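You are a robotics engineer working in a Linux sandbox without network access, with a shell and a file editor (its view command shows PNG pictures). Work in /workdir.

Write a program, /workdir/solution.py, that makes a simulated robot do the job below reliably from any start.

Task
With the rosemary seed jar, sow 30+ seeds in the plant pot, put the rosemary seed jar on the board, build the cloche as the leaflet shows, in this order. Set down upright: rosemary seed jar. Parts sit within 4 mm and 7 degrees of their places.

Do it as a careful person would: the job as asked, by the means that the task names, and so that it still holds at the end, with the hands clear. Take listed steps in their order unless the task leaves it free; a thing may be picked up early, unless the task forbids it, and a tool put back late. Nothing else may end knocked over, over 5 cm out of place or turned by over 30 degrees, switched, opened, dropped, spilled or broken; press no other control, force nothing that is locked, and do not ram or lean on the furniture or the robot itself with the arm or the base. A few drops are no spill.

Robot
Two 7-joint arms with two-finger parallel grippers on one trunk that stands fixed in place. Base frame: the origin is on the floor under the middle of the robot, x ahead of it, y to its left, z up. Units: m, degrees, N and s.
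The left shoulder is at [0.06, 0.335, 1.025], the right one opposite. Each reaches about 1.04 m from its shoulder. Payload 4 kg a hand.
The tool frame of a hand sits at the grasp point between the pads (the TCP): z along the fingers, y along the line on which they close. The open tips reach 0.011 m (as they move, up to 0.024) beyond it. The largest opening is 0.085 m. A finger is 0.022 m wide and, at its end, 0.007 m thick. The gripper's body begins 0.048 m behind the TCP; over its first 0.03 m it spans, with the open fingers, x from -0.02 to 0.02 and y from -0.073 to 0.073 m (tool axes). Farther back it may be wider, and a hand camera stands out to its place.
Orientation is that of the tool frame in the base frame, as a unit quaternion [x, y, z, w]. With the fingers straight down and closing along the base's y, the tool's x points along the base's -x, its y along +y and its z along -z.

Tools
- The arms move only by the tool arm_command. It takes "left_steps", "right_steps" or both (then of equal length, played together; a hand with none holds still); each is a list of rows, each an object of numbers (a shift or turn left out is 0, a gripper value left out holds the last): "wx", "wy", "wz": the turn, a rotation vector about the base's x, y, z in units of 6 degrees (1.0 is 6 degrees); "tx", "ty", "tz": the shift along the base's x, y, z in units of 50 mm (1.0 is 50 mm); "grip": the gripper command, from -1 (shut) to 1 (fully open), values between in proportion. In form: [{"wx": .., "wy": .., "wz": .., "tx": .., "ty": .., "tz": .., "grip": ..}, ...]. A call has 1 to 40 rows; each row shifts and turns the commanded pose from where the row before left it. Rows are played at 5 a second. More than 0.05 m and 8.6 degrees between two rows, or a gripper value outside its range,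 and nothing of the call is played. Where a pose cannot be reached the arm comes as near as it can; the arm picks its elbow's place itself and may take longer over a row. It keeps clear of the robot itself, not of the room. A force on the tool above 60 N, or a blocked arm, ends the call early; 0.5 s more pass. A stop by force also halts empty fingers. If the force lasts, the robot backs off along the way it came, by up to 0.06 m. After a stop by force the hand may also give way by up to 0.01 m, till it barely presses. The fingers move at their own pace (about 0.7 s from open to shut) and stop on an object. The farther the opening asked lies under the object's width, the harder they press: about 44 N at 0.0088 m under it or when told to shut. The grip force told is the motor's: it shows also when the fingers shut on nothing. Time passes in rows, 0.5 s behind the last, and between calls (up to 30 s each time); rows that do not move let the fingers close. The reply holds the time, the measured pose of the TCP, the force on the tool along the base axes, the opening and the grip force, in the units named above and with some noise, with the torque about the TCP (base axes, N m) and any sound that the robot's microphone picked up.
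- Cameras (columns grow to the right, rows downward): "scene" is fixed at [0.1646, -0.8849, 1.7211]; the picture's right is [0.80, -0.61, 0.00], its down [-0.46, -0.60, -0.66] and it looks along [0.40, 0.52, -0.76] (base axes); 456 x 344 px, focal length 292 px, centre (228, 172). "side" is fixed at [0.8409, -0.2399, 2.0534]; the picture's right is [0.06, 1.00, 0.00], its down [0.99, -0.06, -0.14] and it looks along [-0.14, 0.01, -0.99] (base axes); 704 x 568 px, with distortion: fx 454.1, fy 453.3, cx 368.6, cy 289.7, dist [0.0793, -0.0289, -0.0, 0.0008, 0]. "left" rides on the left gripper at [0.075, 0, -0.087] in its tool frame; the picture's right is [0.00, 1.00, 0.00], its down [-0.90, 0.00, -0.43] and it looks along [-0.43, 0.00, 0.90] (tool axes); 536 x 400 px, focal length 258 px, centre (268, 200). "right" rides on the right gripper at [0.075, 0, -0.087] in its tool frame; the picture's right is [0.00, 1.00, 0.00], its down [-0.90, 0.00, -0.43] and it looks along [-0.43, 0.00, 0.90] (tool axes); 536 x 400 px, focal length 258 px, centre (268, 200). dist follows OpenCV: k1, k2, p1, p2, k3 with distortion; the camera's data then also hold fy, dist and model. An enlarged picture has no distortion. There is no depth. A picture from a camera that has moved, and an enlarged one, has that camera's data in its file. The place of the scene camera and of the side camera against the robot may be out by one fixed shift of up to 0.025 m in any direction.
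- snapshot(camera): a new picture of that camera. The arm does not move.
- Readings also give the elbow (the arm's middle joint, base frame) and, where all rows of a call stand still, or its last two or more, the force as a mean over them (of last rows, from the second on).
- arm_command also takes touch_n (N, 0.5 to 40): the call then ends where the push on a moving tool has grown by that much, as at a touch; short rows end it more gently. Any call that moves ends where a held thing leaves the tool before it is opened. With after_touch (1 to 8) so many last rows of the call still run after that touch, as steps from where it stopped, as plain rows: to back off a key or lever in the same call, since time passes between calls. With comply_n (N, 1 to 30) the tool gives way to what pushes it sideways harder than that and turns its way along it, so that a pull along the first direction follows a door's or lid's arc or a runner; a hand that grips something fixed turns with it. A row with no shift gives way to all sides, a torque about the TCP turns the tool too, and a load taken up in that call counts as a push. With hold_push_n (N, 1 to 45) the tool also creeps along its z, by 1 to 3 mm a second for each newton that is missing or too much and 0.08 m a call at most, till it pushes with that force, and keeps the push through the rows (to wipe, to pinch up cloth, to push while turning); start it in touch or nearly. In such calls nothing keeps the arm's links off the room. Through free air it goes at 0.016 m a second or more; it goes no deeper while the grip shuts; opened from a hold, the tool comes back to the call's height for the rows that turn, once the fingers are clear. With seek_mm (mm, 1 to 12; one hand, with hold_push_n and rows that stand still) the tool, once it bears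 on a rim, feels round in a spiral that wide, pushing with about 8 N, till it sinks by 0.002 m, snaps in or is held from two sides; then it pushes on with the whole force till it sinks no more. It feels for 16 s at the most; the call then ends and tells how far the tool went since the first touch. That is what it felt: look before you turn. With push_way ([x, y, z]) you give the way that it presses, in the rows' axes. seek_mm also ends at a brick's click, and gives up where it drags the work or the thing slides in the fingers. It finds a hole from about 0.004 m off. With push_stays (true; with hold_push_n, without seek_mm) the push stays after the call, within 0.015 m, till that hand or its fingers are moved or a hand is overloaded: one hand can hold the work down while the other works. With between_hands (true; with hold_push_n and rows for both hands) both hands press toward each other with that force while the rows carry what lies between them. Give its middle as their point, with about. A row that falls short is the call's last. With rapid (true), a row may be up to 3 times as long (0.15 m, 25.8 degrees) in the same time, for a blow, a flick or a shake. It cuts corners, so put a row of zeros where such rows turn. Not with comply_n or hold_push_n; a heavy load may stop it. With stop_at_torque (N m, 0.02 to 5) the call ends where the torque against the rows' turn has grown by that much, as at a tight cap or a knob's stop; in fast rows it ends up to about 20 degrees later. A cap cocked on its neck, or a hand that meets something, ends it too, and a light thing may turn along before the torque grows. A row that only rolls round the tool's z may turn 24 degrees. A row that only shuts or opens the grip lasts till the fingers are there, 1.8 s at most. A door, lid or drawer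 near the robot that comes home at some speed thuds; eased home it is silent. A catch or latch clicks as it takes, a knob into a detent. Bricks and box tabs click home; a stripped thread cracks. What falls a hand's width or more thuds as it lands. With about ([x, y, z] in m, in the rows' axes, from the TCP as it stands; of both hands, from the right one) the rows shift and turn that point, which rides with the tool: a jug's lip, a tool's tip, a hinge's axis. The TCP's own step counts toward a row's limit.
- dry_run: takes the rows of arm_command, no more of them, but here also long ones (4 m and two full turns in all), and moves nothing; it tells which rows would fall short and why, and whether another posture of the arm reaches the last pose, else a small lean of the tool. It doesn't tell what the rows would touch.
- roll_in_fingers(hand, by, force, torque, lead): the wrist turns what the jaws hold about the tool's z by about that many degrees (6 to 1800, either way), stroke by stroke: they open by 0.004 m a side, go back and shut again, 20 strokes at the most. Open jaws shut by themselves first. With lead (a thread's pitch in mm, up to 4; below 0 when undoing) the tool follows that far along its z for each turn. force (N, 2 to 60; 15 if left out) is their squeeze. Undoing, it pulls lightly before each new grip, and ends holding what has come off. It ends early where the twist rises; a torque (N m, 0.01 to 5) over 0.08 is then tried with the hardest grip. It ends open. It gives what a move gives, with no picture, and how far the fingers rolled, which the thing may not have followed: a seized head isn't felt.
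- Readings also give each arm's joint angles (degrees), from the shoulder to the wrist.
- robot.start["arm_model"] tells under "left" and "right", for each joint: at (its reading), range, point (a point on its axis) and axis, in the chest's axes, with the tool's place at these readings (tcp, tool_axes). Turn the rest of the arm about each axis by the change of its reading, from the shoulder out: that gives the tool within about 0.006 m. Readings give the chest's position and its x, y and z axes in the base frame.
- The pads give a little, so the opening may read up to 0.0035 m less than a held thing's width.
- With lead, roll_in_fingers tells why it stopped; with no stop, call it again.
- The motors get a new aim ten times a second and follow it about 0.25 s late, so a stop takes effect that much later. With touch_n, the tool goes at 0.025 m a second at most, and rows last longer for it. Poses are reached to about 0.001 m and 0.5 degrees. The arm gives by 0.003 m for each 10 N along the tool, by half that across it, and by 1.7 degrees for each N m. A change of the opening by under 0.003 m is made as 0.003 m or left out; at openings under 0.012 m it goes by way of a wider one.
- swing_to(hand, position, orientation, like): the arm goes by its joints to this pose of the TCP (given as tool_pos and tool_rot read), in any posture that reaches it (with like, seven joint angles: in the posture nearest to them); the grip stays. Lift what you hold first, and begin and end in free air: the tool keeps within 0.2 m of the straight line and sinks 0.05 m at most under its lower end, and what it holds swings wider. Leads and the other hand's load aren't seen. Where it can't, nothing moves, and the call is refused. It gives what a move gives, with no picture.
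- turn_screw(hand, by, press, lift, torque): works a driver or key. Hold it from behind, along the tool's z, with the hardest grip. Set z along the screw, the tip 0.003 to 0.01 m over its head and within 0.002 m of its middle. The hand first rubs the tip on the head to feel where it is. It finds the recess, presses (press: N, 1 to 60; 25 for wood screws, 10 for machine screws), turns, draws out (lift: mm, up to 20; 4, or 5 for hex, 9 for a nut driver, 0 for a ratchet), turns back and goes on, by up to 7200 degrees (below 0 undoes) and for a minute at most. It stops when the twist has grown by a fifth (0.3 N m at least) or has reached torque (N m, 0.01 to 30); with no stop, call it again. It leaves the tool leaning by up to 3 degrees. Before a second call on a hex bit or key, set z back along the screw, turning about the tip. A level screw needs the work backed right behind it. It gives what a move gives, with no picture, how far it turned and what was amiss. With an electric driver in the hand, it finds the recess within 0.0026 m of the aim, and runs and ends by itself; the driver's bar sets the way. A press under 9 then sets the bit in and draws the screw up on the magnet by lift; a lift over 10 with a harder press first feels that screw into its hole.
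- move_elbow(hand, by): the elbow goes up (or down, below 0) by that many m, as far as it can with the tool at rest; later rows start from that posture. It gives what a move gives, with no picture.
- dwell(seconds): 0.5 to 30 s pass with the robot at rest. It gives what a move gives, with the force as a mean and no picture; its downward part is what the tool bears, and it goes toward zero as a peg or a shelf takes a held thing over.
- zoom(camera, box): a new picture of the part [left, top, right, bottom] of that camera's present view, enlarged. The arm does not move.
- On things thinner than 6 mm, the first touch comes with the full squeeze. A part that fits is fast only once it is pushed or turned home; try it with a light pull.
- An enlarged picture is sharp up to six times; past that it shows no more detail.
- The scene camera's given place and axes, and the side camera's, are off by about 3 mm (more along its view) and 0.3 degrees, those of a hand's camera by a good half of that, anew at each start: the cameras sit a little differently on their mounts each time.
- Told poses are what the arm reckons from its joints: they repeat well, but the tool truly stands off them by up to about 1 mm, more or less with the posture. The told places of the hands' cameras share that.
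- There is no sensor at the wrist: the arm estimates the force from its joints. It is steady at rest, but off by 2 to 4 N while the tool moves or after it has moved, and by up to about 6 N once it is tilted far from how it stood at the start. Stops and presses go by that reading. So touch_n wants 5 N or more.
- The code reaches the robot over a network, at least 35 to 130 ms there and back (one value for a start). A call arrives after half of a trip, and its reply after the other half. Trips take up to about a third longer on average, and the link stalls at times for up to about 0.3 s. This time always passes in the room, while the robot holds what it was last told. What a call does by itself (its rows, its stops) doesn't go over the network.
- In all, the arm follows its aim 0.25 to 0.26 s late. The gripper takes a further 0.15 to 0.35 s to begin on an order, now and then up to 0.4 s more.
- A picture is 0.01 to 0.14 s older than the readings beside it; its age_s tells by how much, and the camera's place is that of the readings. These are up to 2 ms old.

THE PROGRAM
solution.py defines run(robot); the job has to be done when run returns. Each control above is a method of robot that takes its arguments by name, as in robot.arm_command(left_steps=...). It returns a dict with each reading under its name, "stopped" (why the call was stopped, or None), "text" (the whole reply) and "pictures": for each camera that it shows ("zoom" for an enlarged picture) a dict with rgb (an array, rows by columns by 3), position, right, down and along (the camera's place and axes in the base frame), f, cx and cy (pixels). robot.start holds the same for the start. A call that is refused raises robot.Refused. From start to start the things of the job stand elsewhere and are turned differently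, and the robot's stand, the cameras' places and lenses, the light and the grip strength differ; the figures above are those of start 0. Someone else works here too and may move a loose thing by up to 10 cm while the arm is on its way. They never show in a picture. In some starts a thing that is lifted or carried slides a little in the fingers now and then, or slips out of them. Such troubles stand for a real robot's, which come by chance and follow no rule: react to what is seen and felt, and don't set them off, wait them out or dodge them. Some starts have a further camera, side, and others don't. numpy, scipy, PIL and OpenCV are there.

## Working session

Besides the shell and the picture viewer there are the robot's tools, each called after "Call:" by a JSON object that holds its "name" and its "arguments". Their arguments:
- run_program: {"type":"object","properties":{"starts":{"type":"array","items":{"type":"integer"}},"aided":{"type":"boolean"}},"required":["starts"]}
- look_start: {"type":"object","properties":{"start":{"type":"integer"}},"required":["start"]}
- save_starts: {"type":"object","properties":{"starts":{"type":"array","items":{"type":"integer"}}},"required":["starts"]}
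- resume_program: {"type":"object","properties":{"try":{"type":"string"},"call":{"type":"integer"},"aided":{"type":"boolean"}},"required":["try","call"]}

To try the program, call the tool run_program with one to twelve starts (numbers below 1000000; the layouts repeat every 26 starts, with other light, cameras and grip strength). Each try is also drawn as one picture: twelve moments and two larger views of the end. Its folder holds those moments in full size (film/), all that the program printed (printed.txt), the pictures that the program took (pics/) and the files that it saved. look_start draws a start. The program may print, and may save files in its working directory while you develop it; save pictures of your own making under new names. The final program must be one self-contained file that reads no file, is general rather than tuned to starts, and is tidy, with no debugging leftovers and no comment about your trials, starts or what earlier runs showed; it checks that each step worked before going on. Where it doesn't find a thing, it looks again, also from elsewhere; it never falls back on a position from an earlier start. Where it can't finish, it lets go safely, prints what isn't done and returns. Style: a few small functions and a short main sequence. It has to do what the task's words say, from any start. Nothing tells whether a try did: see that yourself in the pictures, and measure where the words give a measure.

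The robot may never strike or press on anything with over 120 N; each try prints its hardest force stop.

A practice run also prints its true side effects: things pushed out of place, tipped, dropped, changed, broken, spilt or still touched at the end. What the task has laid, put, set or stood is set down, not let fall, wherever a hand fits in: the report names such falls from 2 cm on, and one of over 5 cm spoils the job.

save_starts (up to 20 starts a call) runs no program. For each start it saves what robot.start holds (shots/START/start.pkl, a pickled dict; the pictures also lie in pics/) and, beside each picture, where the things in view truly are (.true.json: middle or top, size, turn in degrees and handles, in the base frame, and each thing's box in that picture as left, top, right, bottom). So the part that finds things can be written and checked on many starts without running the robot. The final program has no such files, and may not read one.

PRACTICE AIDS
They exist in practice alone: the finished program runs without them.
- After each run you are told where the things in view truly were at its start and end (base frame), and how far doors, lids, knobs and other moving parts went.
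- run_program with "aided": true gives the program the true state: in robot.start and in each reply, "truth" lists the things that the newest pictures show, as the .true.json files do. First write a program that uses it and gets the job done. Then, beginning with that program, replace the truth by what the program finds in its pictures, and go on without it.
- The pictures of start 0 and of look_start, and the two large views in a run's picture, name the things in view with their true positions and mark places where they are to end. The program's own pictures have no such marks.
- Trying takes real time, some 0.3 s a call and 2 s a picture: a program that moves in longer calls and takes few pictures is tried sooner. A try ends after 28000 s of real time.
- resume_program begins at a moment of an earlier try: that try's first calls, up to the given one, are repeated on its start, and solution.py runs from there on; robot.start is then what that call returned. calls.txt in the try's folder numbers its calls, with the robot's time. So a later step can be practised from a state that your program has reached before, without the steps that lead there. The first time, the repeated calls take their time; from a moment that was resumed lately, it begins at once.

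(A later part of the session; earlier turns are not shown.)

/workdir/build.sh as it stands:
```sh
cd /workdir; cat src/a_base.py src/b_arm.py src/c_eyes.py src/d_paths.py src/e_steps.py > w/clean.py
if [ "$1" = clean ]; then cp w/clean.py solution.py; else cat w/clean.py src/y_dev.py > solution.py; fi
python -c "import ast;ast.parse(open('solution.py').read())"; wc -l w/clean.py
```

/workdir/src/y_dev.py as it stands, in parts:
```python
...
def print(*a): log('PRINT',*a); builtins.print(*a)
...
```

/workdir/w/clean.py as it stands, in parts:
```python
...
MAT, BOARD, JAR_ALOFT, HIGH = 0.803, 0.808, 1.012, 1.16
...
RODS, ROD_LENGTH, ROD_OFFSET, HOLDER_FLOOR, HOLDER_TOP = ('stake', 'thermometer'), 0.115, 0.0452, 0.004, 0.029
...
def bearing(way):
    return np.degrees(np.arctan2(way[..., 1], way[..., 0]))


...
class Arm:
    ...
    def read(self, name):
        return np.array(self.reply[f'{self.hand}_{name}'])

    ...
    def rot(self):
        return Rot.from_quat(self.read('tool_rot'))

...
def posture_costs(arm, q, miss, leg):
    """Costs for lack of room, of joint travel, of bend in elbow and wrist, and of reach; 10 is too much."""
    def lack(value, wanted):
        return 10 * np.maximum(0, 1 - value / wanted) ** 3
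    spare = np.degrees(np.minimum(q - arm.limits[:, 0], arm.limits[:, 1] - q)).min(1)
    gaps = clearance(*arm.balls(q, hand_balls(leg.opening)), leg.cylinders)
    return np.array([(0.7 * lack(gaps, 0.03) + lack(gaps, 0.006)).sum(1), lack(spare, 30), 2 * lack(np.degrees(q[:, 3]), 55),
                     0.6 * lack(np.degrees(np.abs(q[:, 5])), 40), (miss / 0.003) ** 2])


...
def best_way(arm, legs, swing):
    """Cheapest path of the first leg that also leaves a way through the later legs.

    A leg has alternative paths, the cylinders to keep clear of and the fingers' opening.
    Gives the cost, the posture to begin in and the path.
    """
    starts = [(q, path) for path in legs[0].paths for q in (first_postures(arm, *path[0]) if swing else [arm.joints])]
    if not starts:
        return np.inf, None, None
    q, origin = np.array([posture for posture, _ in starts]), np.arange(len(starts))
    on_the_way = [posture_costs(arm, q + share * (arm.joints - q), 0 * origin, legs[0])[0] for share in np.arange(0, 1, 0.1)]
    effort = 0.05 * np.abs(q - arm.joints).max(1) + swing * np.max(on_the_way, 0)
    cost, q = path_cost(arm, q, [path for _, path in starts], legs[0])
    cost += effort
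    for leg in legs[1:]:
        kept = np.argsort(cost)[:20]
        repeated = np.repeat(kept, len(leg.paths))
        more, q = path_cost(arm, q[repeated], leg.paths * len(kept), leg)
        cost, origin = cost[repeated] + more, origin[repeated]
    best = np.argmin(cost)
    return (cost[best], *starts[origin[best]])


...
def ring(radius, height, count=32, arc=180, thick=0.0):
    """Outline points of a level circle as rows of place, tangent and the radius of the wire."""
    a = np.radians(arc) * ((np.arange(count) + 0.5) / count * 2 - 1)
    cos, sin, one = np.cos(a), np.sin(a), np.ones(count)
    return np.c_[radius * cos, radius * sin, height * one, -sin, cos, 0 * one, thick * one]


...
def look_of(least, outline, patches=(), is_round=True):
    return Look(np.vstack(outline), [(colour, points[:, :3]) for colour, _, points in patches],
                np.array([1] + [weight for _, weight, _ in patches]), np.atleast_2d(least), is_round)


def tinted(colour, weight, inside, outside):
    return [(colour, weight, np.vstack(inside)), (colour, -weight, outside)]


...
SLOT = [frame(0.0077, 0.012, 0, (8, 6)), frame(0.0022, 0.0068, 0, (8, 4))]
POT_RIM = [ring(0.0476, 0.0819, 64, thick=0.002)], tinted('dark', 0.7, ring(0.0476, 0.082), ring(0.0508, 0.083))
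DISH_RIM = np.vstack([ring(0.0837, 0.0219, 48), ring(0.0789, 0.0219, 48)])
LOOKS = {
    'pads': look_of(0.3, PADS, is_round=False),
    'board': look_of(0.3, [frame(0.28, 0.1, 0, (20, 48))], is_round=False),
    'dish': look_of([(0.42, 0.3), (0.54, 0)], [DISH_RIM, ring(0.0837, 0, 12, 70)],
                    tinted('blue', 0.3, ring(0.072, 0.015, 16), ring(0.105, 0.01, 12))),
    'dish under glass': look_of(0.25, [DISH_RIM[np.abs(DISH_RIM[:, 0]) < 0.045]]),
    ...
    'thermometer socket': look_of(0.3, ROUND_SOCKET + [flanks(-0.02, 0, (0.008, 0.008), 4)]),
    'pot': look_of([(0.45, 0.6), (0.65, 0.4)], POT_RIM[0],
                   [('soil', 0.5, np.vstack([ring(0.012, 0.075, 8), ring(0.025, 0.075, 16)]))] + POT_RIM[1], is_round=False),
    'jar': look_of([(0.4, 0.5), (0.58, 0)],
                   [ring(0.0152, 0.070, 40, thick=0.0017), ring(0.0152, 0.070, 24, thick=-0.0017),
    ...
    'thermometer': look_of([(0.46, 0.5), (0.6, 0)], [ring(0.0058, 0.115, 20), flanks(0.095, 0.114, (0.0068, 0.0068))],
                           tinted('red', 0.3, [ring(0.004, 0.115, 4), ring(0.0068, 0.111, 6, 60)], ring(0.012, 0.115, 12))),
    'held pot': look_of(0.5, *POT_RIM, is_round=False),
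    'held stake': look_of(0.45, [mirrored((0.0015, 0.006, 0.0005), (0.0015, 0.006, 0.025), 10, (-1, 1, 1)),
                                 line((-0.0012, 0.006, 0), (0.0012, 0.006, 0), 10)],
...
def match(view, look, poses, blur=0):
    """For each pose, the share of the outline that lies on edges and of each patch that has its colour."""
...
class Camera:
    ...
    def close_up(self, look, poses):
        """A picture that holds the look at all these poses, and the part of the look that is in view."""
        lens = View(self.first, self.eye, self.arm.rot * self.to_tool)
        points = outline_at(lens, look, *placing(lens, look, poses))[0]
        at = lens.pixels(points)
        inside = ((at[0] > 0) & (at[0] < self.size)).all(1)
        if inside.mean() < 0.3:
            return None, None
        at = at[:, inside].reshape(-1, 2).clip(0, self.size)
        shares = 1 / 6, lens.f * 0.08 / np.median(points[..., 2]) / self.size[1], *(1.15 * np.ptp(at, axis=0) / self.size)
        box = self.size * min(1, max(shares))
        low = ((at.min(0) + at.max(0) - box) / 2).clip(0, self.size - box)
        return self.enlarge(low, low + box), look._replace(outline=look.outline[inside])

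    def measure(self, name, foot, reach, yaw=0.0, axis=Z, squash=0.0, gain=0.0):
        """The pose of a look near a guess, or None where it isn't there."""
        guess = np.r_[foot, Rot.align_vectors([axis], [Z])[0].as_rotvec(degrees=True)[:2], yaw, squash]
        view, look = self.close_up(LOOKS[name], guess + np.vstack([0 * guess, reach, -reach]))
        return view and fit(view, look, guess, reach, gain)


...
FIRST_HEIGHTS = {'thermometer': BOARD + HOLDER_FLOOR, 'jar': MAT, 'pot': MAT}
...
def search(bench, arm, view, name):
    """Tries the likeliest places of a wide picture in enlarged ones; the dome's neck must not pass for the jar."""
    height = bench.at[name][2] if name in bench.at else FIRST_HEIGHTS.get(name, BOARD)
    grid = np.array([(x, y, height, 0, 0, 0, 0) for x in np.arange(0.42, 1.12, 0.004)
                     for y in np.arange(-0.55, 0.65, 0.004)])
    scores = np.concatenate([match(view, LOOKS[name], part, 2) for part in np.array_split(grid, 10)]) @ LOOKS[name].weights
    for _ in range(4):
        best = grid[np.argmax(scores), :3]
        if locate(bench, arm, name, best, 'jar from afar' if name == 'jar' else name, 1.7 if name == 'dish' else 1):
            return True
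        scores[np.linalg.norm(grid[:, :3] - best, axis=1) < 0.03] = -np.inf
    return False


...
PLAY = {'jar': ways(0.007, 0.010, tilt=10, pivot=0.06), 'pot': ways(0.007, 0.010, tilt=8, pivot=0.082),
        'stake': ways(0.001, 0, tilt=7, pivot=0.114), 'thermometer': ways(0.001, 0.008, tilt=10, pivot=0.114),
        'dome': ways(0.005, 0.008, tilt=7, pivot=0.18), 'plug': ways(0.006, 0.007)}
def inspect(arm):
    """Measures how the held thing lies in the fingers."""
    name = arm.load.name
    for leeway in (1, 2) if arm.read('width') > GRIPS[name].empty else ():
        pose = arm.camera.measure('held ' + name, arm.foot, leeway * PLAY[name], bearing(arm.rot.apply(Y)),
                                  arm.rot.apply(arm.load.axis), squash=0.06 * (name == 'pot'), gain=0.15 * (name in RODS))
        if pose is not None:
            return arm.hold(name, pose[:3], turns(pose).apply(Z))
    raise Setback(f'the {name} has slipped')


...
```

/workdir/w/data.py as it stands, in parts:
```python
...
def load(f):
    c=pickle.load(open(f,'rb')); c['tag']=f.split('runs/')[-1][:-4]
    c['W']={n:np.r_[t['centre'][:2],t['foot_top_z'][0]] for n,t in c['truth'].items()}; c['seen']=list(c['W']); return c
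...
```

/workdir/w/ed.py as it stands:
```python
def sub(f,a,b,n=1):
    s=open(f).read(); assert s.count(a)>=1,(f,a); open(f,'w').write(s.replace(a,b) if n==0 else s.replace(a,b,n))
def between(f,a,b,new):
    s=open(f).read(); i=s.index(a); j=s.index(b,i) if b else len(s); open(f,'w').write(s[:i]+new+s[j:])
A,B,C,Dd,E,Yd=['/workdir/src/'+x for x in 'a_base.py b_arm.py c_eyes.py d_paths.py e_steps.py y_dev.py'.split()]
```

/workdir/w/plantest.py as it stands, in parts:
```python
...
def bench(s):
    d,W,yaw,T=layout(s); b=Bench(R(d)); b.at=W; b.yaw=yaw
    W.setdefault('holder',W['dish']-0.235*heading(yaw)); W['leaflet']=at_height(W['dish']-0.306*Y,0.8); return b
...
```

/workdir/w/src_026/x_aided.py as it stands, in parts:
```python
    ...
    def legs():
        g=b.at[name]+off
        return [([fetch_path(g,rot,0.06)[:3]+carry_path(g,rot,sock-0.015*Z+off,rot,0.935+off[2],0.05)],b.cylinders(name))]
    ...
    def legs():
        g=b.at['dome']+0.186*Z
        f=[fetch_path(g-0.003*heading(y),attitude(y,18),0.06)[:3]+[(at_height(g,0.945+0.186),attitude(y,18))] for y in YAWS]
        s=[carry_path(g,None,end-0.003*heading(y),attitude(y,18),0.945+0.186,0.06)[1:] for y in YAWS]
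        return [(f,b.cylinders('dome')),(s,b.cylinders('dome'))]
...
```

```bash
cd /workdir; python - <<'EOF'
exec(open('w/ed.py').read())
sub(B,"""    return np.array([(0.7 * lack(gaps, 0.03) + lack(gaps, 0.006)).sum(1), lack(spare, 30), 2 * lack(np.degrees(q[:, 3]), 55),
                     0.6 * lack(np.degrees(np.abs(q[:, 5])), 40), (miss / 0.003) ** 2])
""","""    elbow, wrist = np.degrees([q[:, 3], np.abs(q[:, 5])])
    return np.array([(0.7 * lack(gaps, 0.03) + lack(gaps, 0.006)).sum(1), lack(spare, 30),
                     2 * lack(elbow, 55), 0.6 * lack(wrist, 40), (miss / 0.003) ** 2])
""")
sub(B,"""    on_the_way = [posture_costs(arm, q + share * (arm.joints - q), 0 * origin, legs[0])[0] for share in np.arange(0, 1, 0.1)]
""","""    on_the_way = [posture_costs(arm, q + share * (arm.joints - q), np.zeros(len(q)), legs[0])[0]
                  for share in np.arange(0, 1, 0.1)]
""")
sub(C,"""POT_RIM = [ring(0.0476, 0.0819, 64, thick=0.002)], tinted('dark', 0.7, ring(0.0476, 0.082), ring(0.0508, 0.083))
""","""POT_RIM = [ring(0.0476, 0.0819, 64, thick=0.002)]
DARK_RIM = tinted('dark', 0.7, ring(0.0476, 0.082), ring(0.0508, 0.083))
SOIL = [('soil', 0.5, np.vstack([ring(0.012, 0.075, 8), ring(0.025, 0.075, 16)]))]
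""")
sub(C,"""    'pot': look_of([(0.45, 0.6), (0.65, 0.4)], POT_RIM[0],
                   [('soil', 0.5, np.vstack([ring(0.012, 0.075, 8), ring(0.025, 0.075, 16)]))] + POT_RIM[1], is_round=False),
""","""    'pot': look_of([(0.45, 0.6), (0.65, 0.4)], POT_RIM, SOIL + DARK_RIM, is_round=False),
""")
sub(C,"look_of(0.5, *POT_RIM, is_round=False)","look_of(0.5, POT_RIM, DARK_RIM, is_round=False)")
sub(C,"""                           tinted('red', 0.3, [ring(0.004, 0.115, 4), ring(0.0068, 0.111, 6, 60)], ring(0.012, 0.115, 12))),
""","""                           tinted('red', 0.3, [ring(0.004, 0.115, 4), ring(0.0068, 0.111, 6, 60)],
                                  ring(0.012, 0.115, 12))),
""")
sub(C,"""        shares = 1 / 6, lens.f * 0.08 / np.median(points[..., 2]) / self.size[1], *(1.15 * np.ptp(at, axis=0) / self.size)
        box = self.size * min(1, max(shares))
""","""        least = max(1 / 6, lens.f * 0.08 / np.median(points[..., 2]) / self.size[1])
        box = self.size * np.clip((1.15 * np.ptp(at, axis=0) / self.size).max(), least, 1)
""")
sub(E,"""    scores = np.concatenate([match(view, LOOKS[name], part, 2) for part in np.array_split(grid, 10)]) @ LOOKS[name].weights
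""","""    scores = np.concatenate([match(view, look, part, 2) for part in np.array_split(grid, 10)]) @ look.weights
""")
sub(E,"""    height = bench.at[name][2] if name in bench.at else FIRST_HEIGHTS.get(name, BOARD)
""","""    look, height = LOOKS[name], bench.at[name][2] if name in bench.at else FIRST_HEIGHTS.get(name, BOARD)
""")
sub(E,"""        pose = arm.camera.measure('held ' + name, arm.foot, leeway * PLAY[name], bearing(arm.rot.apply(Y)),
                                  arm.rot.apply(arm.load.axis), squash=0.06 * (name == 'pot'), gain=0.15 * (name in RODS))
""","""        pose = arm.camera.measure('held ' + name, arm.foot, leeway * PLAY[name], bearing(arm.rot.apply(Y)),
                                  arm.rot.apply(arm.load.axis), squash=0.06 * (name == 'pot'),
                                  gain=0.15 * (name in RODS))
""")
EOF
sh build.sh; awk 'length>120{print FILENAME": "FNR": "length}' src/[a-e]*.py
python - <<'EOF'
import ast,re
s=open('/workdir/w/clean.py').read(); t=ast.parse(s)
names=set()
for n in ast.walk(t):
    if isinstance(n,(ast.FunctionDef,ast.ClassDef)): names.add(n.name)
for n in t.body:
    if isinstance(n,ast.Assign):
        for x in ast.walk(n.targets[0]):
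            if isinstance(x,ast.Name): names.add(x.id)
    if isinstance(n,(ast.Import,ast.ImportFrom)):
        for a in n.names: names.add(a.asname or a.name)
print([n for n in names if len(re.findall(r'\b'+n+r'\b',s))<2])
EOF
```

```text
1146 w/clean.py
['run']
```

Call:
{"name": "run_program", "arguments": {"starts": [79,82,83,84,85,86,87,88,89,90,91,92], "aided": true}}

```text
start 79: the program ran to its end; ended at 479 s after 258 calls; force stops 0; side effects: spilled 4 ml or g; something was spilt; picture: runs/035_start79/film.png
truly, at the start (base frame, m): rosemary seed jar middle [0.695, 0.283, 0.843], turned -87.0 degrees; plant pot middle [0.911, 0.024, 0.846], turned 121.0 degrees; board top [0.668, -0.043, 0.808], turned -90.0 degrees; cloche dish middle [0.668, -0.043, 0.826], turned -90.0 degrees; plant stake middle [0.621, 0.19, 0.869], turned -90.0 degrees; stem thermometer middle [0.714, 0.195, 0.869], turned -89.0 degrees; clear dome middle [0.67, -0.237, 0.901], turned -90.0 degrees; vent plug middle [0.717, 0.108, 0.82], turned -90.0 degrees; cloche board middle [0.668, -0.043, 0.804], turned -90.0 degrees
truly, at the end (base frame, m): rosemary seed jar middle [0.607, 0.095, 0.851], turned -15.0 degrees; plant pot middle [0.667, -0.042, 0.878], turned 131.0 degrees; board top [0.668, -0.043, 0.808], turned -90.0 degrees; cloche dish middle [0.668, -0.043, 0.826], turned -90.0 degrees; plant stake middle [0.668, 0.017, 0.872], turned -90.0 degrees; stem thermometer middle [0.669, -0.104, 0.872], turned -102.0 degrees; clear dome middle [0.67, -0.042, 0.908], turned -90.0 degrees; vent plug middle [0.671, -0.043, 1.001], turned -101.0 degrees; cloche board middle [0.668, -0.043, 0.804], turned -90.0 degrees; stake holder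 middle [0.666, 0.193, 0.823], turned -89.0 degrees
truly, parts that move: seed drawer slides from 0 (shut) to 300 (open) mm: 0 at the start, 0 to 0 on the way, 0 at the end; kitchen scale tare button slides from 0 (shut) to 2 (open) mm: -0 at the start, -0 to -0 on the way, -0 at the end; label drawer slides from 0 (shut) to 300 (open) mm: 0 at the start, 0 to 0 on the way, 0 at the end; mister nozzle turns from 0 (shut) to 90 (open) degrees: 90 at the start, 90 to 90 on the way, 90 at the end; mister trigger turns from 0 (shut) to 20 (open) degrees: -0 at the start, -0 to -0 on the way, -0 at the end
Done: the seeds are sown, the jar is on the board and the cloche is built.

start 82: the program ran to its end; ended at 478 s after 248 calls; force stops 0; side effects: none; picture: runs/035_start82/film.png
truly, at the start (base frame, m): rosemary seed jar middle [0.681, 0.268, 0.843], turned -84.0 degrees; plant pot middle [0.86, -0.174, 0.846], turned -76.0 degrees; board top [0.617, -0.075, 0.808], turned -90.0 degrees; cloche dish middle [0.617, -0.075, 0.826], turned -90.0 degrees; plant stake middle [0.571, 0.157, 0.869], turned -90.0 degrees; stem thermometer middle [0.664, 0.163, 0.869], turned -90.0 degrees; clear dome middle [0.618, -0.27, 0.901], turned -90.0 degrees; vent plug middle [0.666, 0.075, 0.82], turned -90.0 degrees; cloche leaflet middle [0.603, -0.642, 0.933], turned -92.0 degrees
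truly, at the end (base frame, m): rosemary seed jar middle [0.555, 0.063, 0.851], turned -83.0 degrees; plant pot middle [0.617, -0.074, 0.878], turned -51.0 degrees; board top [0.617, -0.075, 0.808], turned -90.0 degrees; cloche dish middle [0.618, -0.075, 0.826], turned -90.0 degrees; plant stake middle [0.617, -0.017, 0.872], turned -90.0 degrees; stem thermometer middle [0.617, -0.137, 0.872], turned -134.0 degrees; clear dome middle [0.619, -0.076, 0.908], turned -54.0 degrees; vent plug middle [0.62, -0.076, 1.001], turned -78.0 degrees; cloche board middle [0.617, -0.075, 0.804], turned -90.0 degrees; stake holder middle [0.616, 0.16, 0.823], turned -89.0 degrees
truly, parts that move: seed drawer slides from 0 (shut) to 300 (open) mm: 0 at the start, 0 to 0 on the way, 0 at the end; kitchen scale tare button slides from 0 (shut) to 2 (open) mm: -0 at the start, -0 to -0 on the way, -0 at the end; mister nozzle turns from 0 (shut) to 90 (open) degrees: 90 at the start, 90 to 90 on the way, 90 at the end; mister trigger turns from 0 (shut) to 20 (open) degrees: -0 at the start, -0 to -0 on the way, -0 at the end; label drawer slides from 0 (shut) to 300 (open) mm: 0 at the start, 0 to 0 on the way, 0 at the end
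Done: the seeds are sown, the jar is on the board and the cloche is built.

start 83: the program ran to its end; ended at 572 s after 284 calls; force stops 0; side effects: none; picture: runs/035_start83/film.png
truly, at the start (base frame, m): rosemary seed jar middle [0.673, 0.323, 0.843], turned -82.0 degrees; plant pot middle [0.883, -0.199, 0.846], turned 139.0 degrees; board top [0.653, -0.031, 0.808], turned -91.0 degrees; cloche dish middle [0.653, -0.031, 0.826], turned -91.0 degrees; plant stake middle [0.613, 0.202, 0.869], turned -91.0 degrees; stem thermometer middle [0.705, 0.205, 0.869], turned -91.0 degrees; clear dome middle [0.649, -0.226, 0.901], turned -91.0 degrees; vent plug middle [0.706, 0.118, 0.82], turned -91.0 degrees; stake holder middle [0.658, 0.204, 0.823], turned -91.0 degrees; cloche board middle [0.653, -0.031, 0.804], turned -91.0 degrees
truly, at the end (base frame, m): rosemary seed jar middle [0.598, 0.09, 0.851], turned -118.0 degrees; plant pot middle [0.655, -0.03, 0.878], turned 150.0 degrees; board top [0.653, -0.031, 0.808], turned -91.0 degrees; cloche dish middle [0.653, -0.032, 0.826], turned -91.0 degrees; plant stake middle [0.654, 0.027, 0.872], turned -91.0 degrees; stem thermometer middle [0.649, -0.093, 0.872], turned -135.0 degrees; clear dome middle [0.652, -0.031, 0.908], turned -103.0 degrees; vent plug middle [0.653, -0.031, 1.001], turned -79.0 degrees; cloche board middle [0.653, -0.031, 0.804], turned -91.0 degrees; stake holder middle [0.657, 0.204, 0.823], turned -91.0 degrees
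truly, parts that move: seed drawer slides from 0 (shut) to 300 (open) mm: 0 at the start, 0 to 0 on the way, 0 at the end; label drawer slides from 0 (shut) to 300 (open) mm: 0 at the start, 0 to 0 on the way, 0 at the end; mister nozzle turns from 0 (shut) to 90 (open) degrees: 90 at the start, 90 to 90 on the way, 90 at the end; mister trigger turns from 0 (shut) to 20 (open) degrees: -0 at the start, -0 to -0 on the way, -0 at the end; propagator switch turns from -12 (shut) to 12 (open) degrees: -12 at the start, -12 to -12 on the way, -12 at the end
Setback: the dome is not where it was.
Done: the seeds are sown, the jar is on the board and the cloche is built.

start 84: the program ran to its end; ended at 466 s after 253 calls; force stops 0; side effects: none; picture: runs/035_start84/film.png
truly, at the start (base frame, m): rosemary seed jar middle [0.628, 0.308, 0.843], turned -78.0 degrees; plant pot middle [0.841, -0.066, 0.846], turned -82.0 degrees; board top [0.612, -0.05, 0.808], turned -90.0 degrees; cloche dish middle [0.612, -0.05, 0.826], turned -90.0 degrees; plant stake middle [0.565, 0.183, 0.869], turned -90.0 degrees; stem thermometer middle [0.657, 0.188, 0.869], turned -89.0 degrees; clear dome middle [0.613, -0.245, 0.901], turned -90.0 degrees; vent plug middle [0.66, 0.101, 0.82], turned -90.0 degrees; stake holder middle [0.61, 0.185, 0.823], turned -90.0 degrees; cloche board middle [0.612, -0.05, 0.804], turned -90.0 degrees
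truly, at the end (base frame, m): rosemary seed jar middle [0.55, 0.09, 0.851], turned -102.0 degrees; plant pot middle [0.61, -0.049, 0.878], turned -79.0 degrees; board top [0.612, -0.05, 0.808], turned -90.0 degrees; cloche dish middle [0.612, -0.05, 0.826], turned -90.0 degrees; plant stake middle [0.611, 0.01, 0.872], turned -90.0 degrees; stem thermometer middle [0.611, -0.111, 0.872], turned -133.0 degrees; clear dome middle [0.612, -0.049, 0.908], turned -53.0 degrees; vent plug middle [0.612, -0.05, 1.001], turned -78.0 degrees; cloche board middle [0.612, -0.05, 0.804], turned -90.0 degrees; stake holder middle [0.61, 0.185, 0.823], turned -90.0 degrees
truly, parts that move: seed drawer slides from 0 (shut) to 300 (open) mm: 0 at the start, 0 to 0 on the way, 0 at the end; label drawer slides from 0 (shut) to 300 (open) mm: 0 at the start, 0 to 0 on the way, 0 at the end; mister nozzle turns from 0 (shut) to 90 (open) degrees: 90 at the start, 90 to 90 on the way, 90 at the end; mister trigger turns from 0 (shut) to 20 (open) degrees: -0 at the start, -0 to -0 on the way, -0 at the end
Done: the seeds are sown, the jar is on the board and the cloche is built.

start 85: the program ran to its end; ended at 445 s after 253 calls; force stops 0; side effects: none; picture: runs/035_start85/film.png
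truly, at the start (base frame, m): rosemary seed jar middle [0.605, 0.308, 0.843], turned -77.0 degrees; plant pot middle [0.84, -0.025, 0.846], turned 120.0 degrees; board top [0.559, -0.049, 0.808], turned -89.0 degrees; cloche dish middle [0.559, -0.049, 0.826], turned -89.0 degrees; plant stake middle [0.51, 0.183, 0.869], turned -89.0 degrees; stem thermometer middle [0.603, 0.189, 0.869], turned -89.0 degrees; clear dome middle [0.563, -0.244, 0.901], turned -89.0 degrees; vent plug middle [0.606, 0.102, 0.82], turned -89.0 degrees; stake holder middle [0.555, 0.186, 0.823], turned -89.0 degrees; cloche board middle [0.559, -0.049, 0.804], turned -89.0 degrees; wooden dibber middle [0.735, 0.251, 0.813], turned 82.0 degrees
truly, at the end (base frame, m): rosemary seed jar middle [0.516, 0.102, 0.851], turned 26.0 degrees; plant pot middle [0.56, -0.048, 0.878], turned 120.0 degrees; board top [0.559, -0.049, 0.808], turned -89.0 degrees; cloche dish middle [0.56, -0.049, 0.826], turned -89.0 degrees; plant stake middle [0.558, 0.009, 0.872], turned -89.0 degrees; stem thermometer middle [0.56, -0.111, 0.872], turned -133.0 degrees; clear dome middle [0.56, -0.051, 0.908], turned -61.0 degrees; vent plug middle [0.561, -0.051, 1.001], turned -101.0 degrees; cloche board middle [0.559, -0.049, 0.804], turned -89.0 degrees; stake holder middle [0.555, 0.186, 0.823], turned -89.0 degrees; cloche leaflet middle [0.563, -0.631, 0.933], turned -87.0 degrees
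truly, parts that move: seed drawer slides from 0 (shut) to 300 (open) mm: 0 at the start, 0 to 0 on the way, 0 at the end; kitchen scale tare button slides from 0 (shut) to 2 (open) mm: -0 at the start, -0 to -0 on the way, -0 at the end; label drawer slides from 0 (shut) to 300 (open) mm: 0 at the start, 0 to 0 on the way, 0 at the end; mister nozzle turns from 0 (shut) to 90 (open) degrees: 90 at the start, 90 to 90 on the way, 90 at the end; mister trigger turns from 0 (shut) to 20 (open) degrees: -0 at the start, -0 to -0 on the way, -0 at the end
Done: the seeds are sown, the jar is on the board and the cloche is built.

start 86: the program ran to its end; ended at 473 s after 256 calls; force stops 0; side effects: none; picture: runs/035_start86/film.png
truly, at the start (base frame, m): rosemary seed jar middle [0.658, 0.361, 0.843], turned -92.0 degrees; plant pot middle [0.835, -0.105, 0.846], turned 168.0 degrees; board top [0.622, -0.044, 0.808], turned -92.0 degrees; cloche dish middle [0.622, -0.044, 0.826], turned -92.0 degrees; plant stake middle [0.583, 0.19, 0.869], turned -92.0 degrees; stem thermometer middle [0.676, 0.192, 0.869], turned -92.0 degrees; clear dome middle [0.616, -0.239, 0.901], turned -92.0 degrees; vent plug middle [0.676, 0.105, 0.82], turned -92.0 degrees; cloche board middle [0.622, -0.044, 0.804], turned -92.0 degrees; stake holder middle [0.628, 0.191, 0.823], turned -92.0 degrees
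truly, at the end (base frame, m): rosemary seed jar middle [0.563, 0.092, 0.851], turned -128.0 degrees; plant pot middle [0.62, -0.045, 0.878], turned 180.0 degrees; board top [0.622, -0.044, 0.808], turned -92.0 degrees; cloche dish middle [0.622, -0.044, 0.826], turned -92.0 degrees; plant stake middle [0.624, 0.014, 0.872], turned -91.0 degrees; stem thermometer middle [0.62, -0.105, 0.872], turned -111.0 degrees; clear dome middle [0.623, -0.043, 0.908], turned -56.0 degrees; vent plug middle [0.623, -0.043, 1.001], turned -79.0 degrees; cloche board middle [0.622, -0.044, 0.804], turned -92.0 degrees; stake holder middle [0.628, 0.192, 0.823], turned -91.0 degrees
truly, parts that move: seed drawer slides from 0 (shut) to 300 (open) mm: 0 at the start, 0 to 0 on the way, 0 at the end; label drawer slides from 0 (shut) to 300 (open) mm: 0 at the start, 0 to 0 on the way, 0 at the end; kitchen scale tare button slides from 0 (shut) to 2 (open) mm: -0 at the start, -0 to -0 on the way, -0 at the end; mister nozzle turns from 0 (shut) to 90 (open) degrees: 90 at the start, 90 to 90 on the way, 90 at the end; mister trigger turns from 0 (shut) to 20 (open) degrees: -0 at the start, -0 to -0 on the way, -0 at the end
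Done: the seeds are sown, the jar is on the board and the cloche is built.

start 87: the program ran to its end; ended at 475 s after 268 calls; force stops 0; side effects: none; picture: runs/035_start87/film.png
truly, at the start (base frame, m): rosemary seed jar middle [0.669, 0.338, 0.843], turned -96.0 degrees; plant pot middle [0.851, -0.023, 0.846], turned 71.0 degrees; board top [0.626, -0.018, 0.808], turned -90.0 degrees; cloche dish middle [0.626, -0.018, 0.826], turned -90.0 degrees; plant stake middle [0.582, 0.216, 0.869], turned -90.0 degrees; stem thermometer middle [0.675, 0.22, 0.869], turned -90.0 degrees; clear dome middle [0.624, -0.213, 0.901], turned -90.0 degrees; vent plug middle [0.677, 0.132, 0.82], turned -90.0 degrees; stake holder middle [0.627, 0.217, 0.823], turned -90.0 degrees; cloche board middle [0.626, -0.018, 0.804], turned -90.0 degrees
truly, at the end (base frame, m): rosemary seed jar middle [0.565, 0.12, 0.851], turned -118.0 degrees; plant pot middle [0.625, -0.016, 0.878], turned 83.0 degrees; board top [0.626, -0.018, 0.808], turned -90.0 degrees; cloche dish middle [0.626, -0.018, 0.826], turned -90.0 degrees; plant stake middle [0.626, 0.041, 0.872], turned -91.0 degrees; stem thermometer middle [0.626, -0.079, 0.872], turned -109.0 degrees; clear dome middle [0.626, -0.018, 0.908], turned -90.0 degrees; vent plug middle [0.626, -0.019, 1.001], turned -102.0 degrees; cloche board middle [0.626, -0.018, 0.804], turned -90.0 degrees; stake holder middle [0.627, 0.218, 0.823], turned -90.0 degrees
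truly, parts that move: seed drawer slides from 0 (shut) to 300 (open) mm: 0 at the start, 0 to 0 on the way, 0 at the end; label drawer slides from 0 (shut) to 300 (open) mm: 0 at the start, 0 to 0 on the way, 0 at the end; mister nozzle turns from 0 (shut) to 90 (open) degrees: 90 at the start, 90 to 90 on the way, 90 at the end; mister trigger turns from 0 (shut) to 20 (open) degrees: -0 at the start, -0 to -0 on the way, -0 at the end
Done: the seeds are sown, the jar is on the board and the cloche is built.

start 88: the program ran to its end; ended at 479 s after 259 calls; force stops 0; side effects: none; picture: runs/035_start88/film.png
truly, at the start (base frame, m): rosemary seed jar middle [0.641, 0.372, 0.843], turned -77.0 degrees; plant pot middle [0.875, -0.016, 0.846], turned -42.0 degrees; board top [0.633, -0.036, 0.808], turned -90.0 degrees; cloche dish middle [0.633, -0.036, 0.826], turned -90.0 degrees; plant stake middle [0.587, 0.197, 0.869], turned -90.0 degrees; stem thermometer middle [0.68, 0.202, 0.869], turned -90.0 degrees; clear dome middle [0.633, -0.231, 0.901], turned -90.0 degrees; vent plug middle [0.683, 0.114, 0.82], turned -90.0 degrees; cloche board middle [0.633, -0.036, 0.804], turned -90.0 degrees; stake holder middle [0.632, 0.199, 0.823], turned -90.0 degrees
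truly, at the end (base frame, m): rosemary seed jar middle [0.574, 0.099, 0.851], turned -117.0 degrees; plant pot middle [0.633, -0.035, 0.878], turned -30.0 degrees; board top [0.633, -0.036, 0.808], turned -90.0 degrees; cloche dish middle [0.633, -0.036, 0.826], turned -90.0 degrees; plant stake middle [0.633, 0.021, 0.872], turned -90.0 degrees; stem thermometer middle [0.635, -0.097, 0.872], turned -98.0 degrees; clear dome middle [0.633, -0.036, 0.908], turned -54.0 degrees; vent plug middle [0.634, -0.036, 1.002], turned -78.0 degrees; cloche board middle [0.633, -0.036, 0.804], turned -90.0 degrees; stake holder middle [0.632, 0.199, 0.823], turned -90.0 degrees
truly, parts that move: seed drawer slides from 0 (shut) to 300 (open) mm: 0 at the start, 0 to 0 on the way, 0 at the end; label drawer slides from 0 (shut) to 300 (open) mm: 0 at the start, 0 to 0 on the way, 0 at the end; mister nozzle turns from 0 (shut) to 90 (open) degrees: 90 at the start, 90 to 90 on the way, 90 at the end; mister trigger turns from 0 (shut) to 20 (open) degrees: -0 at the start, -0 to -0 on the way, -0 at the end
Done: the seeds are sown, the jar is on the board and the cloche is built.

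start 89: the program ran to its end; ended at 477 s after 266 calls; force stops 0; side effects: none; picture: runs/035_start89/film.png
truly, at the start (base frame, m): rosemary seed jar middle [0.578, 0.326, 0.843], turned -79.0 degrees; plant pot middle [0.856, 0.03, 0.846], turned -174.0 degrees; board top [0.575, -0.032, 0.808], turned -89.0 degrees; cloche dish middle [0.575, -0.032, 0.826], turned -89.0 degrees; plant stake middle [0.527, 0.2, 0.869], turned -89.0 degrees; stem thermometer middle [0.62, 0.206, 0.869], turned -89.0 degrees; clear dome middle [0.577, -0.227, 0.901], turned -89.0 degrees; vent plug middle [0.623, 0.118, 0.82], turned -89.0 degrees; stake holder middle [0.572, 0.203, 0.823], turned -89.0 degrees; wooden dibber middle [0.735, 0.251, 0.813], turned 82.0 degrees; cloche board middle [0.575, -0.032, 0.804], turned -89.0 degrees; seed drawer middle [0.621, 0.48, 0.689], slid to 0.0 (shut 0.0, open 0.3)
truly, at the end (base frame, m): rosemary seed jar middle [0.512, 0.103, 0.851], turned -103.0 degrees; plant pot middle [0.573, -0.032, 0.878], turned -174.0 degrees; board top [0.575, -0.032, 0.808], turned -89.0 degrees; cloche dish middle [0.575, -0.032, 0.826], turned -89.0 degrees; plant stake middle [0.574, 0.025, 0.872], turned -90.0 degrees; stem thermometer middle [0.579, -0.091, 0.872], turned -134.0 degrees; clear dome middle [0.574, -0.033, 0.908], turned -65.0 degrees; vent plug middle [0.575, -0.033, 1.001], turned -90.0 degrees; cloche board middle [0.575, -0.032, 0.804], turned -89.0 degrees; stake holder middle [0.573, 0.203, 0.823], turned -89.0 degrees
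truly, parts that move: seed drawer slides from 0 (shut) to 300 (open) mm: 0 at the start, 0 to 0 on the way, 0 at the end; label drawer slides from 0 (shut) to 300 (open) mm: 0 at the start, 0 to 0 on the way, 0 at the end; kitchen scale tare button slides from 0 (shut) to 2 (open) mm: -0 at the start, -0 to -0 on the way, -0 at the end; mister nozzle turns from 0 (shut) to 90 (open) degrees: 90 at the start, 90 to 90 on the way, 90 at the end; mister trigger turns from 0 (shut) to 20 (open) degrees: -0 at the start, -0 to -0 on the way, -0 at the end
Done: the seeds are sown, the jar is on the board and the cloche is built.

start 90: the program ran to its end; ended at 463 s after 266 calls; force stops 0; side effects: none; picture: runs/035_start90/film.png
truly, at the start (base frame, m): rosemary seed jar middle [0.584, 0.381, 0.843], turned -92.0 degrees; plant pot middle [0.786, -0.075, 0.846], turned -175.0 degrees; board top [0.563, 0.021, 0.808], turned 89.0 degrees; cloche dish middle [0.563, 0.021, 0.826], turned 89.0 degrees; plant stake middle [0.602, -0.217, 0.869], turned 89.0 degrees; stem thermometer middle [0.514, -0.216, 0.869], turned 88.0 degrees; clear dome middle [0.568, 0.216, 0.901], turned 89.0 degrees; vent plug middle [0.509, -0.127, 0.82], turned 89.0 degrees; stake holder middle [0.557, -0.214, 0.823], turned 89.0 degrees; cloche board middle [0.563, 0.021, 0.804], turned 89.0 degrees
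truly, at the end (base frame, m): rosemary seed jar middle [0.578, -0.13, 0.851], turned -69.0 degrees; plant pot middle [0.563, 0.02, 0.878], turned -163.0 degrees; board top [0.563, 0.021, 0.808], turned 89.0 degrees; cloche dish middle [0.563, 0.021, 0.826], turned 89.0 degrees; plant stake middle [0.562, -0.037, 0.872], turned 88.0 degrees; stem thermometer middle [0.567, 0.082, 0.872], turned 129.0 degrees; clear dome middle [0.564, 0.02, 0.908], turned 77.0 degrees; vent plug middle [0.563, 0.021, 1.001], turned 113.0 degrees; cloche board middle [0.563, 0.021, 0.804], turned 89.0 degrees; stake holder middle [0.557, -0.214, 0.823], turned 89.0 degrees
truly, parts that move: seed drawer slides from 0 (shut) to 300 (open) mm: 0 at the start, 0 to 0 on the way, 0 at the end; kitchen scale tare button slides from 0 (shut) to 2 (open) mm: -0 at the start, -0 to -0 on the way, -0 at the end; mister nozzle turns from 0 (shut) to 90 (open) degrees: 90 at the start, 90 to 90 on the way, 90 at the end; mister trigger turns from 0 (shut) to 20 (open) degrees: -0 at the start, -0 to -0 on the way, -0 at the end; label drawer slides from 0 (shut) to 300 (open) mm: 0 at the start, 0 to 0 on the way, 0 at the end; cloth drawer slides from 0 (shut) to 300 (open) mm: 0 at the start, 0 to 0 on the way, 0 at the end
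Done: the seeds are sown, the jar is on the board and the cloche is built.

start 91: the program ran to its end; ended at 626 s after 334 calls; force stops 0; side effects: none; picture: runs/035_start91/film.png
truly, at the start (base frame, m): rosemary seed jar middle [0.669, 0.433, 0.843], turned -89.0 degrees; plant pot middle [0.948, 0.147, 0.846], turned 90.0 degrees; board top [0.67, 0.033, 0.808], turned -88.0 degrees; cloche dish middle [0.67, 0.033, 0.826], turned -88.0 degrees; plant stake middle [0.618, 0.265, 0.869], turned -88.0 degrees; stem thermometer middle [0.711, 0.272, 0.869], turned -88.0 degrees; clear dome middle [0.676, -0.162, 0.901], turned -88.0 degrees; vent plug middle [0.716, 0.185, 0.82], turned -88.0 degrees; stake holder middle [0.663, 0.268, 0.823], turned -88.0 degrees
truly, at the end (base frame, m): rosemary seed jar middle [0.605, 0.184, 0.851], turned -6.0 degrees; plant pot middle [0.671, 0.035, 0.878], turned 101.0 degrees; board top [0.67, 0.033, 0.808], turned -88.0 degrees; cloche dish middle [0.671, 0.033, 0.826], turned -88.0 degrees; plant stake middle [0.669, 0.093, 0.872], turned -88.0 degrees; stem thermometer middle [0.674, -0.023, 0.872], turned -117.0 degrees; clear dome middle [0.672, 0.034, 0.908], turned -50.0 degrees; vent plug middle [0.672, 0.033, 1.001], turned -76.0 degrees; cloche board middle [0.67, 0.033, 0.804], turned -88.0 degrees; stake holder middle [0.663, 0.269, 0.823], turned -88.0 degrees
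truly, parts that move: seed drawer slides from 0 (shut) to 300 (open) mm: 0 at the start, 0 to 0 on the way, 0 at the end; kitchen scale tare button slides from 0 (shut) to 2 (open) mm: -0 at the start, -0 to -0 on the way, -0 at the end; label drawer slides from 0 (shut) to 300 (open) mm: 0 at the start, 0 to 0 on the way, 0 at the end; mister nozzle turns from 0 (shut) to 90 (open) degrees: 90 at the start, 90 to 90 on the way, 90 at the end; mister trigger turns from 0 (shut) to 20 (open) degrees: -0 at the start, -0 to -0 on the way, -0 at the end
Setback: the dome does not go down.
Done: the seeds are sown, the jar is on the board and the cloche is built.

start 92: the program ran to its end; ended at 431 s after 249 calls; force stops 0; side effects: none; picture: runs/035_start92/film.png
truly, at the start (base frame, m): rosemary seed jar middle [0.701, 0.389, 0.843], turned -82.0 degrees; plant pot middle [0.978, 0.019, 0.846], turned -180.0 degrees; board top [0.673, 0.038, 0.808], turned -92.0 degrees; cloche dish middle [0.673, 0.038, 0.826], turned -92.0 degrees; plant stake middle [0.637, 0.273, 0.869], turned -92.0 degrees; stem thermometer middle [0.73, 0.274, 0.869], turned -92.0 degrees; clear dome middle [0.665, -0.157, 0.901], turned -92.0 degrees; vent plug middle [0.729, 0.186, 0.82], turned -92.0 degrees; cloche board middle [0.673, 0.038, 0.804], turned -92.0 degrees
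truly, at the end (base frame, m): rosemary seed jar middle [0.621, 0.204, 0.851], turned 15.0 degrees; plant pot middle [0.674, 0.037, 0.878], turned 178.0 degrees; board top [0.673, 0.038, 0.808], turned -92.0 degrees; cloche dish middle [0.674, 0.038, 0.826], turned -92.0 degrees; plant stake middle [0.676, 0.097, 0.872], turned -92.0 degrees; stem thermometer middle [0.671, -0.023, 0.872], turned -111.0 degrees; clear dome middle [0.674, 0.039, 0.908], turned -80.0 degrees; vent plug middle [0.675, 0.039, 1.001], turned -85.0 degrees; cloche board middle [0.673, 0.038, 0.804], turned -92.0 degrees; stake holder middle [0.682, 0.274, 0.823], turned -92.0 degrees
truly, parts that move: seed drawer slides from 0 (shut) to 300 (open) mm: 0 at the start, 0 to 0 on the way, 0 at the end; kitchen scale tare button slides from 0 (shut) to 2 (open) mm: -0 at the start, -0 to -0 on the way, -0 at the end; mister nozzle turns from 0 (shut) to 90 (open) degrees: 90 at the start, 90 to 90 on the way, 90 at the end; label drawer slides from 0 (shut) to 300 (open) mm: 0 at the start, 0 to 0 on the way, 0 at the end; mister trigger turns from 0 (shut) to 20 (open) degrees: -0 at the start, -0 to -0 on the way, -0 at the end
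Done: the seeds are sown, the jar is on the board and the cloche is built.
```

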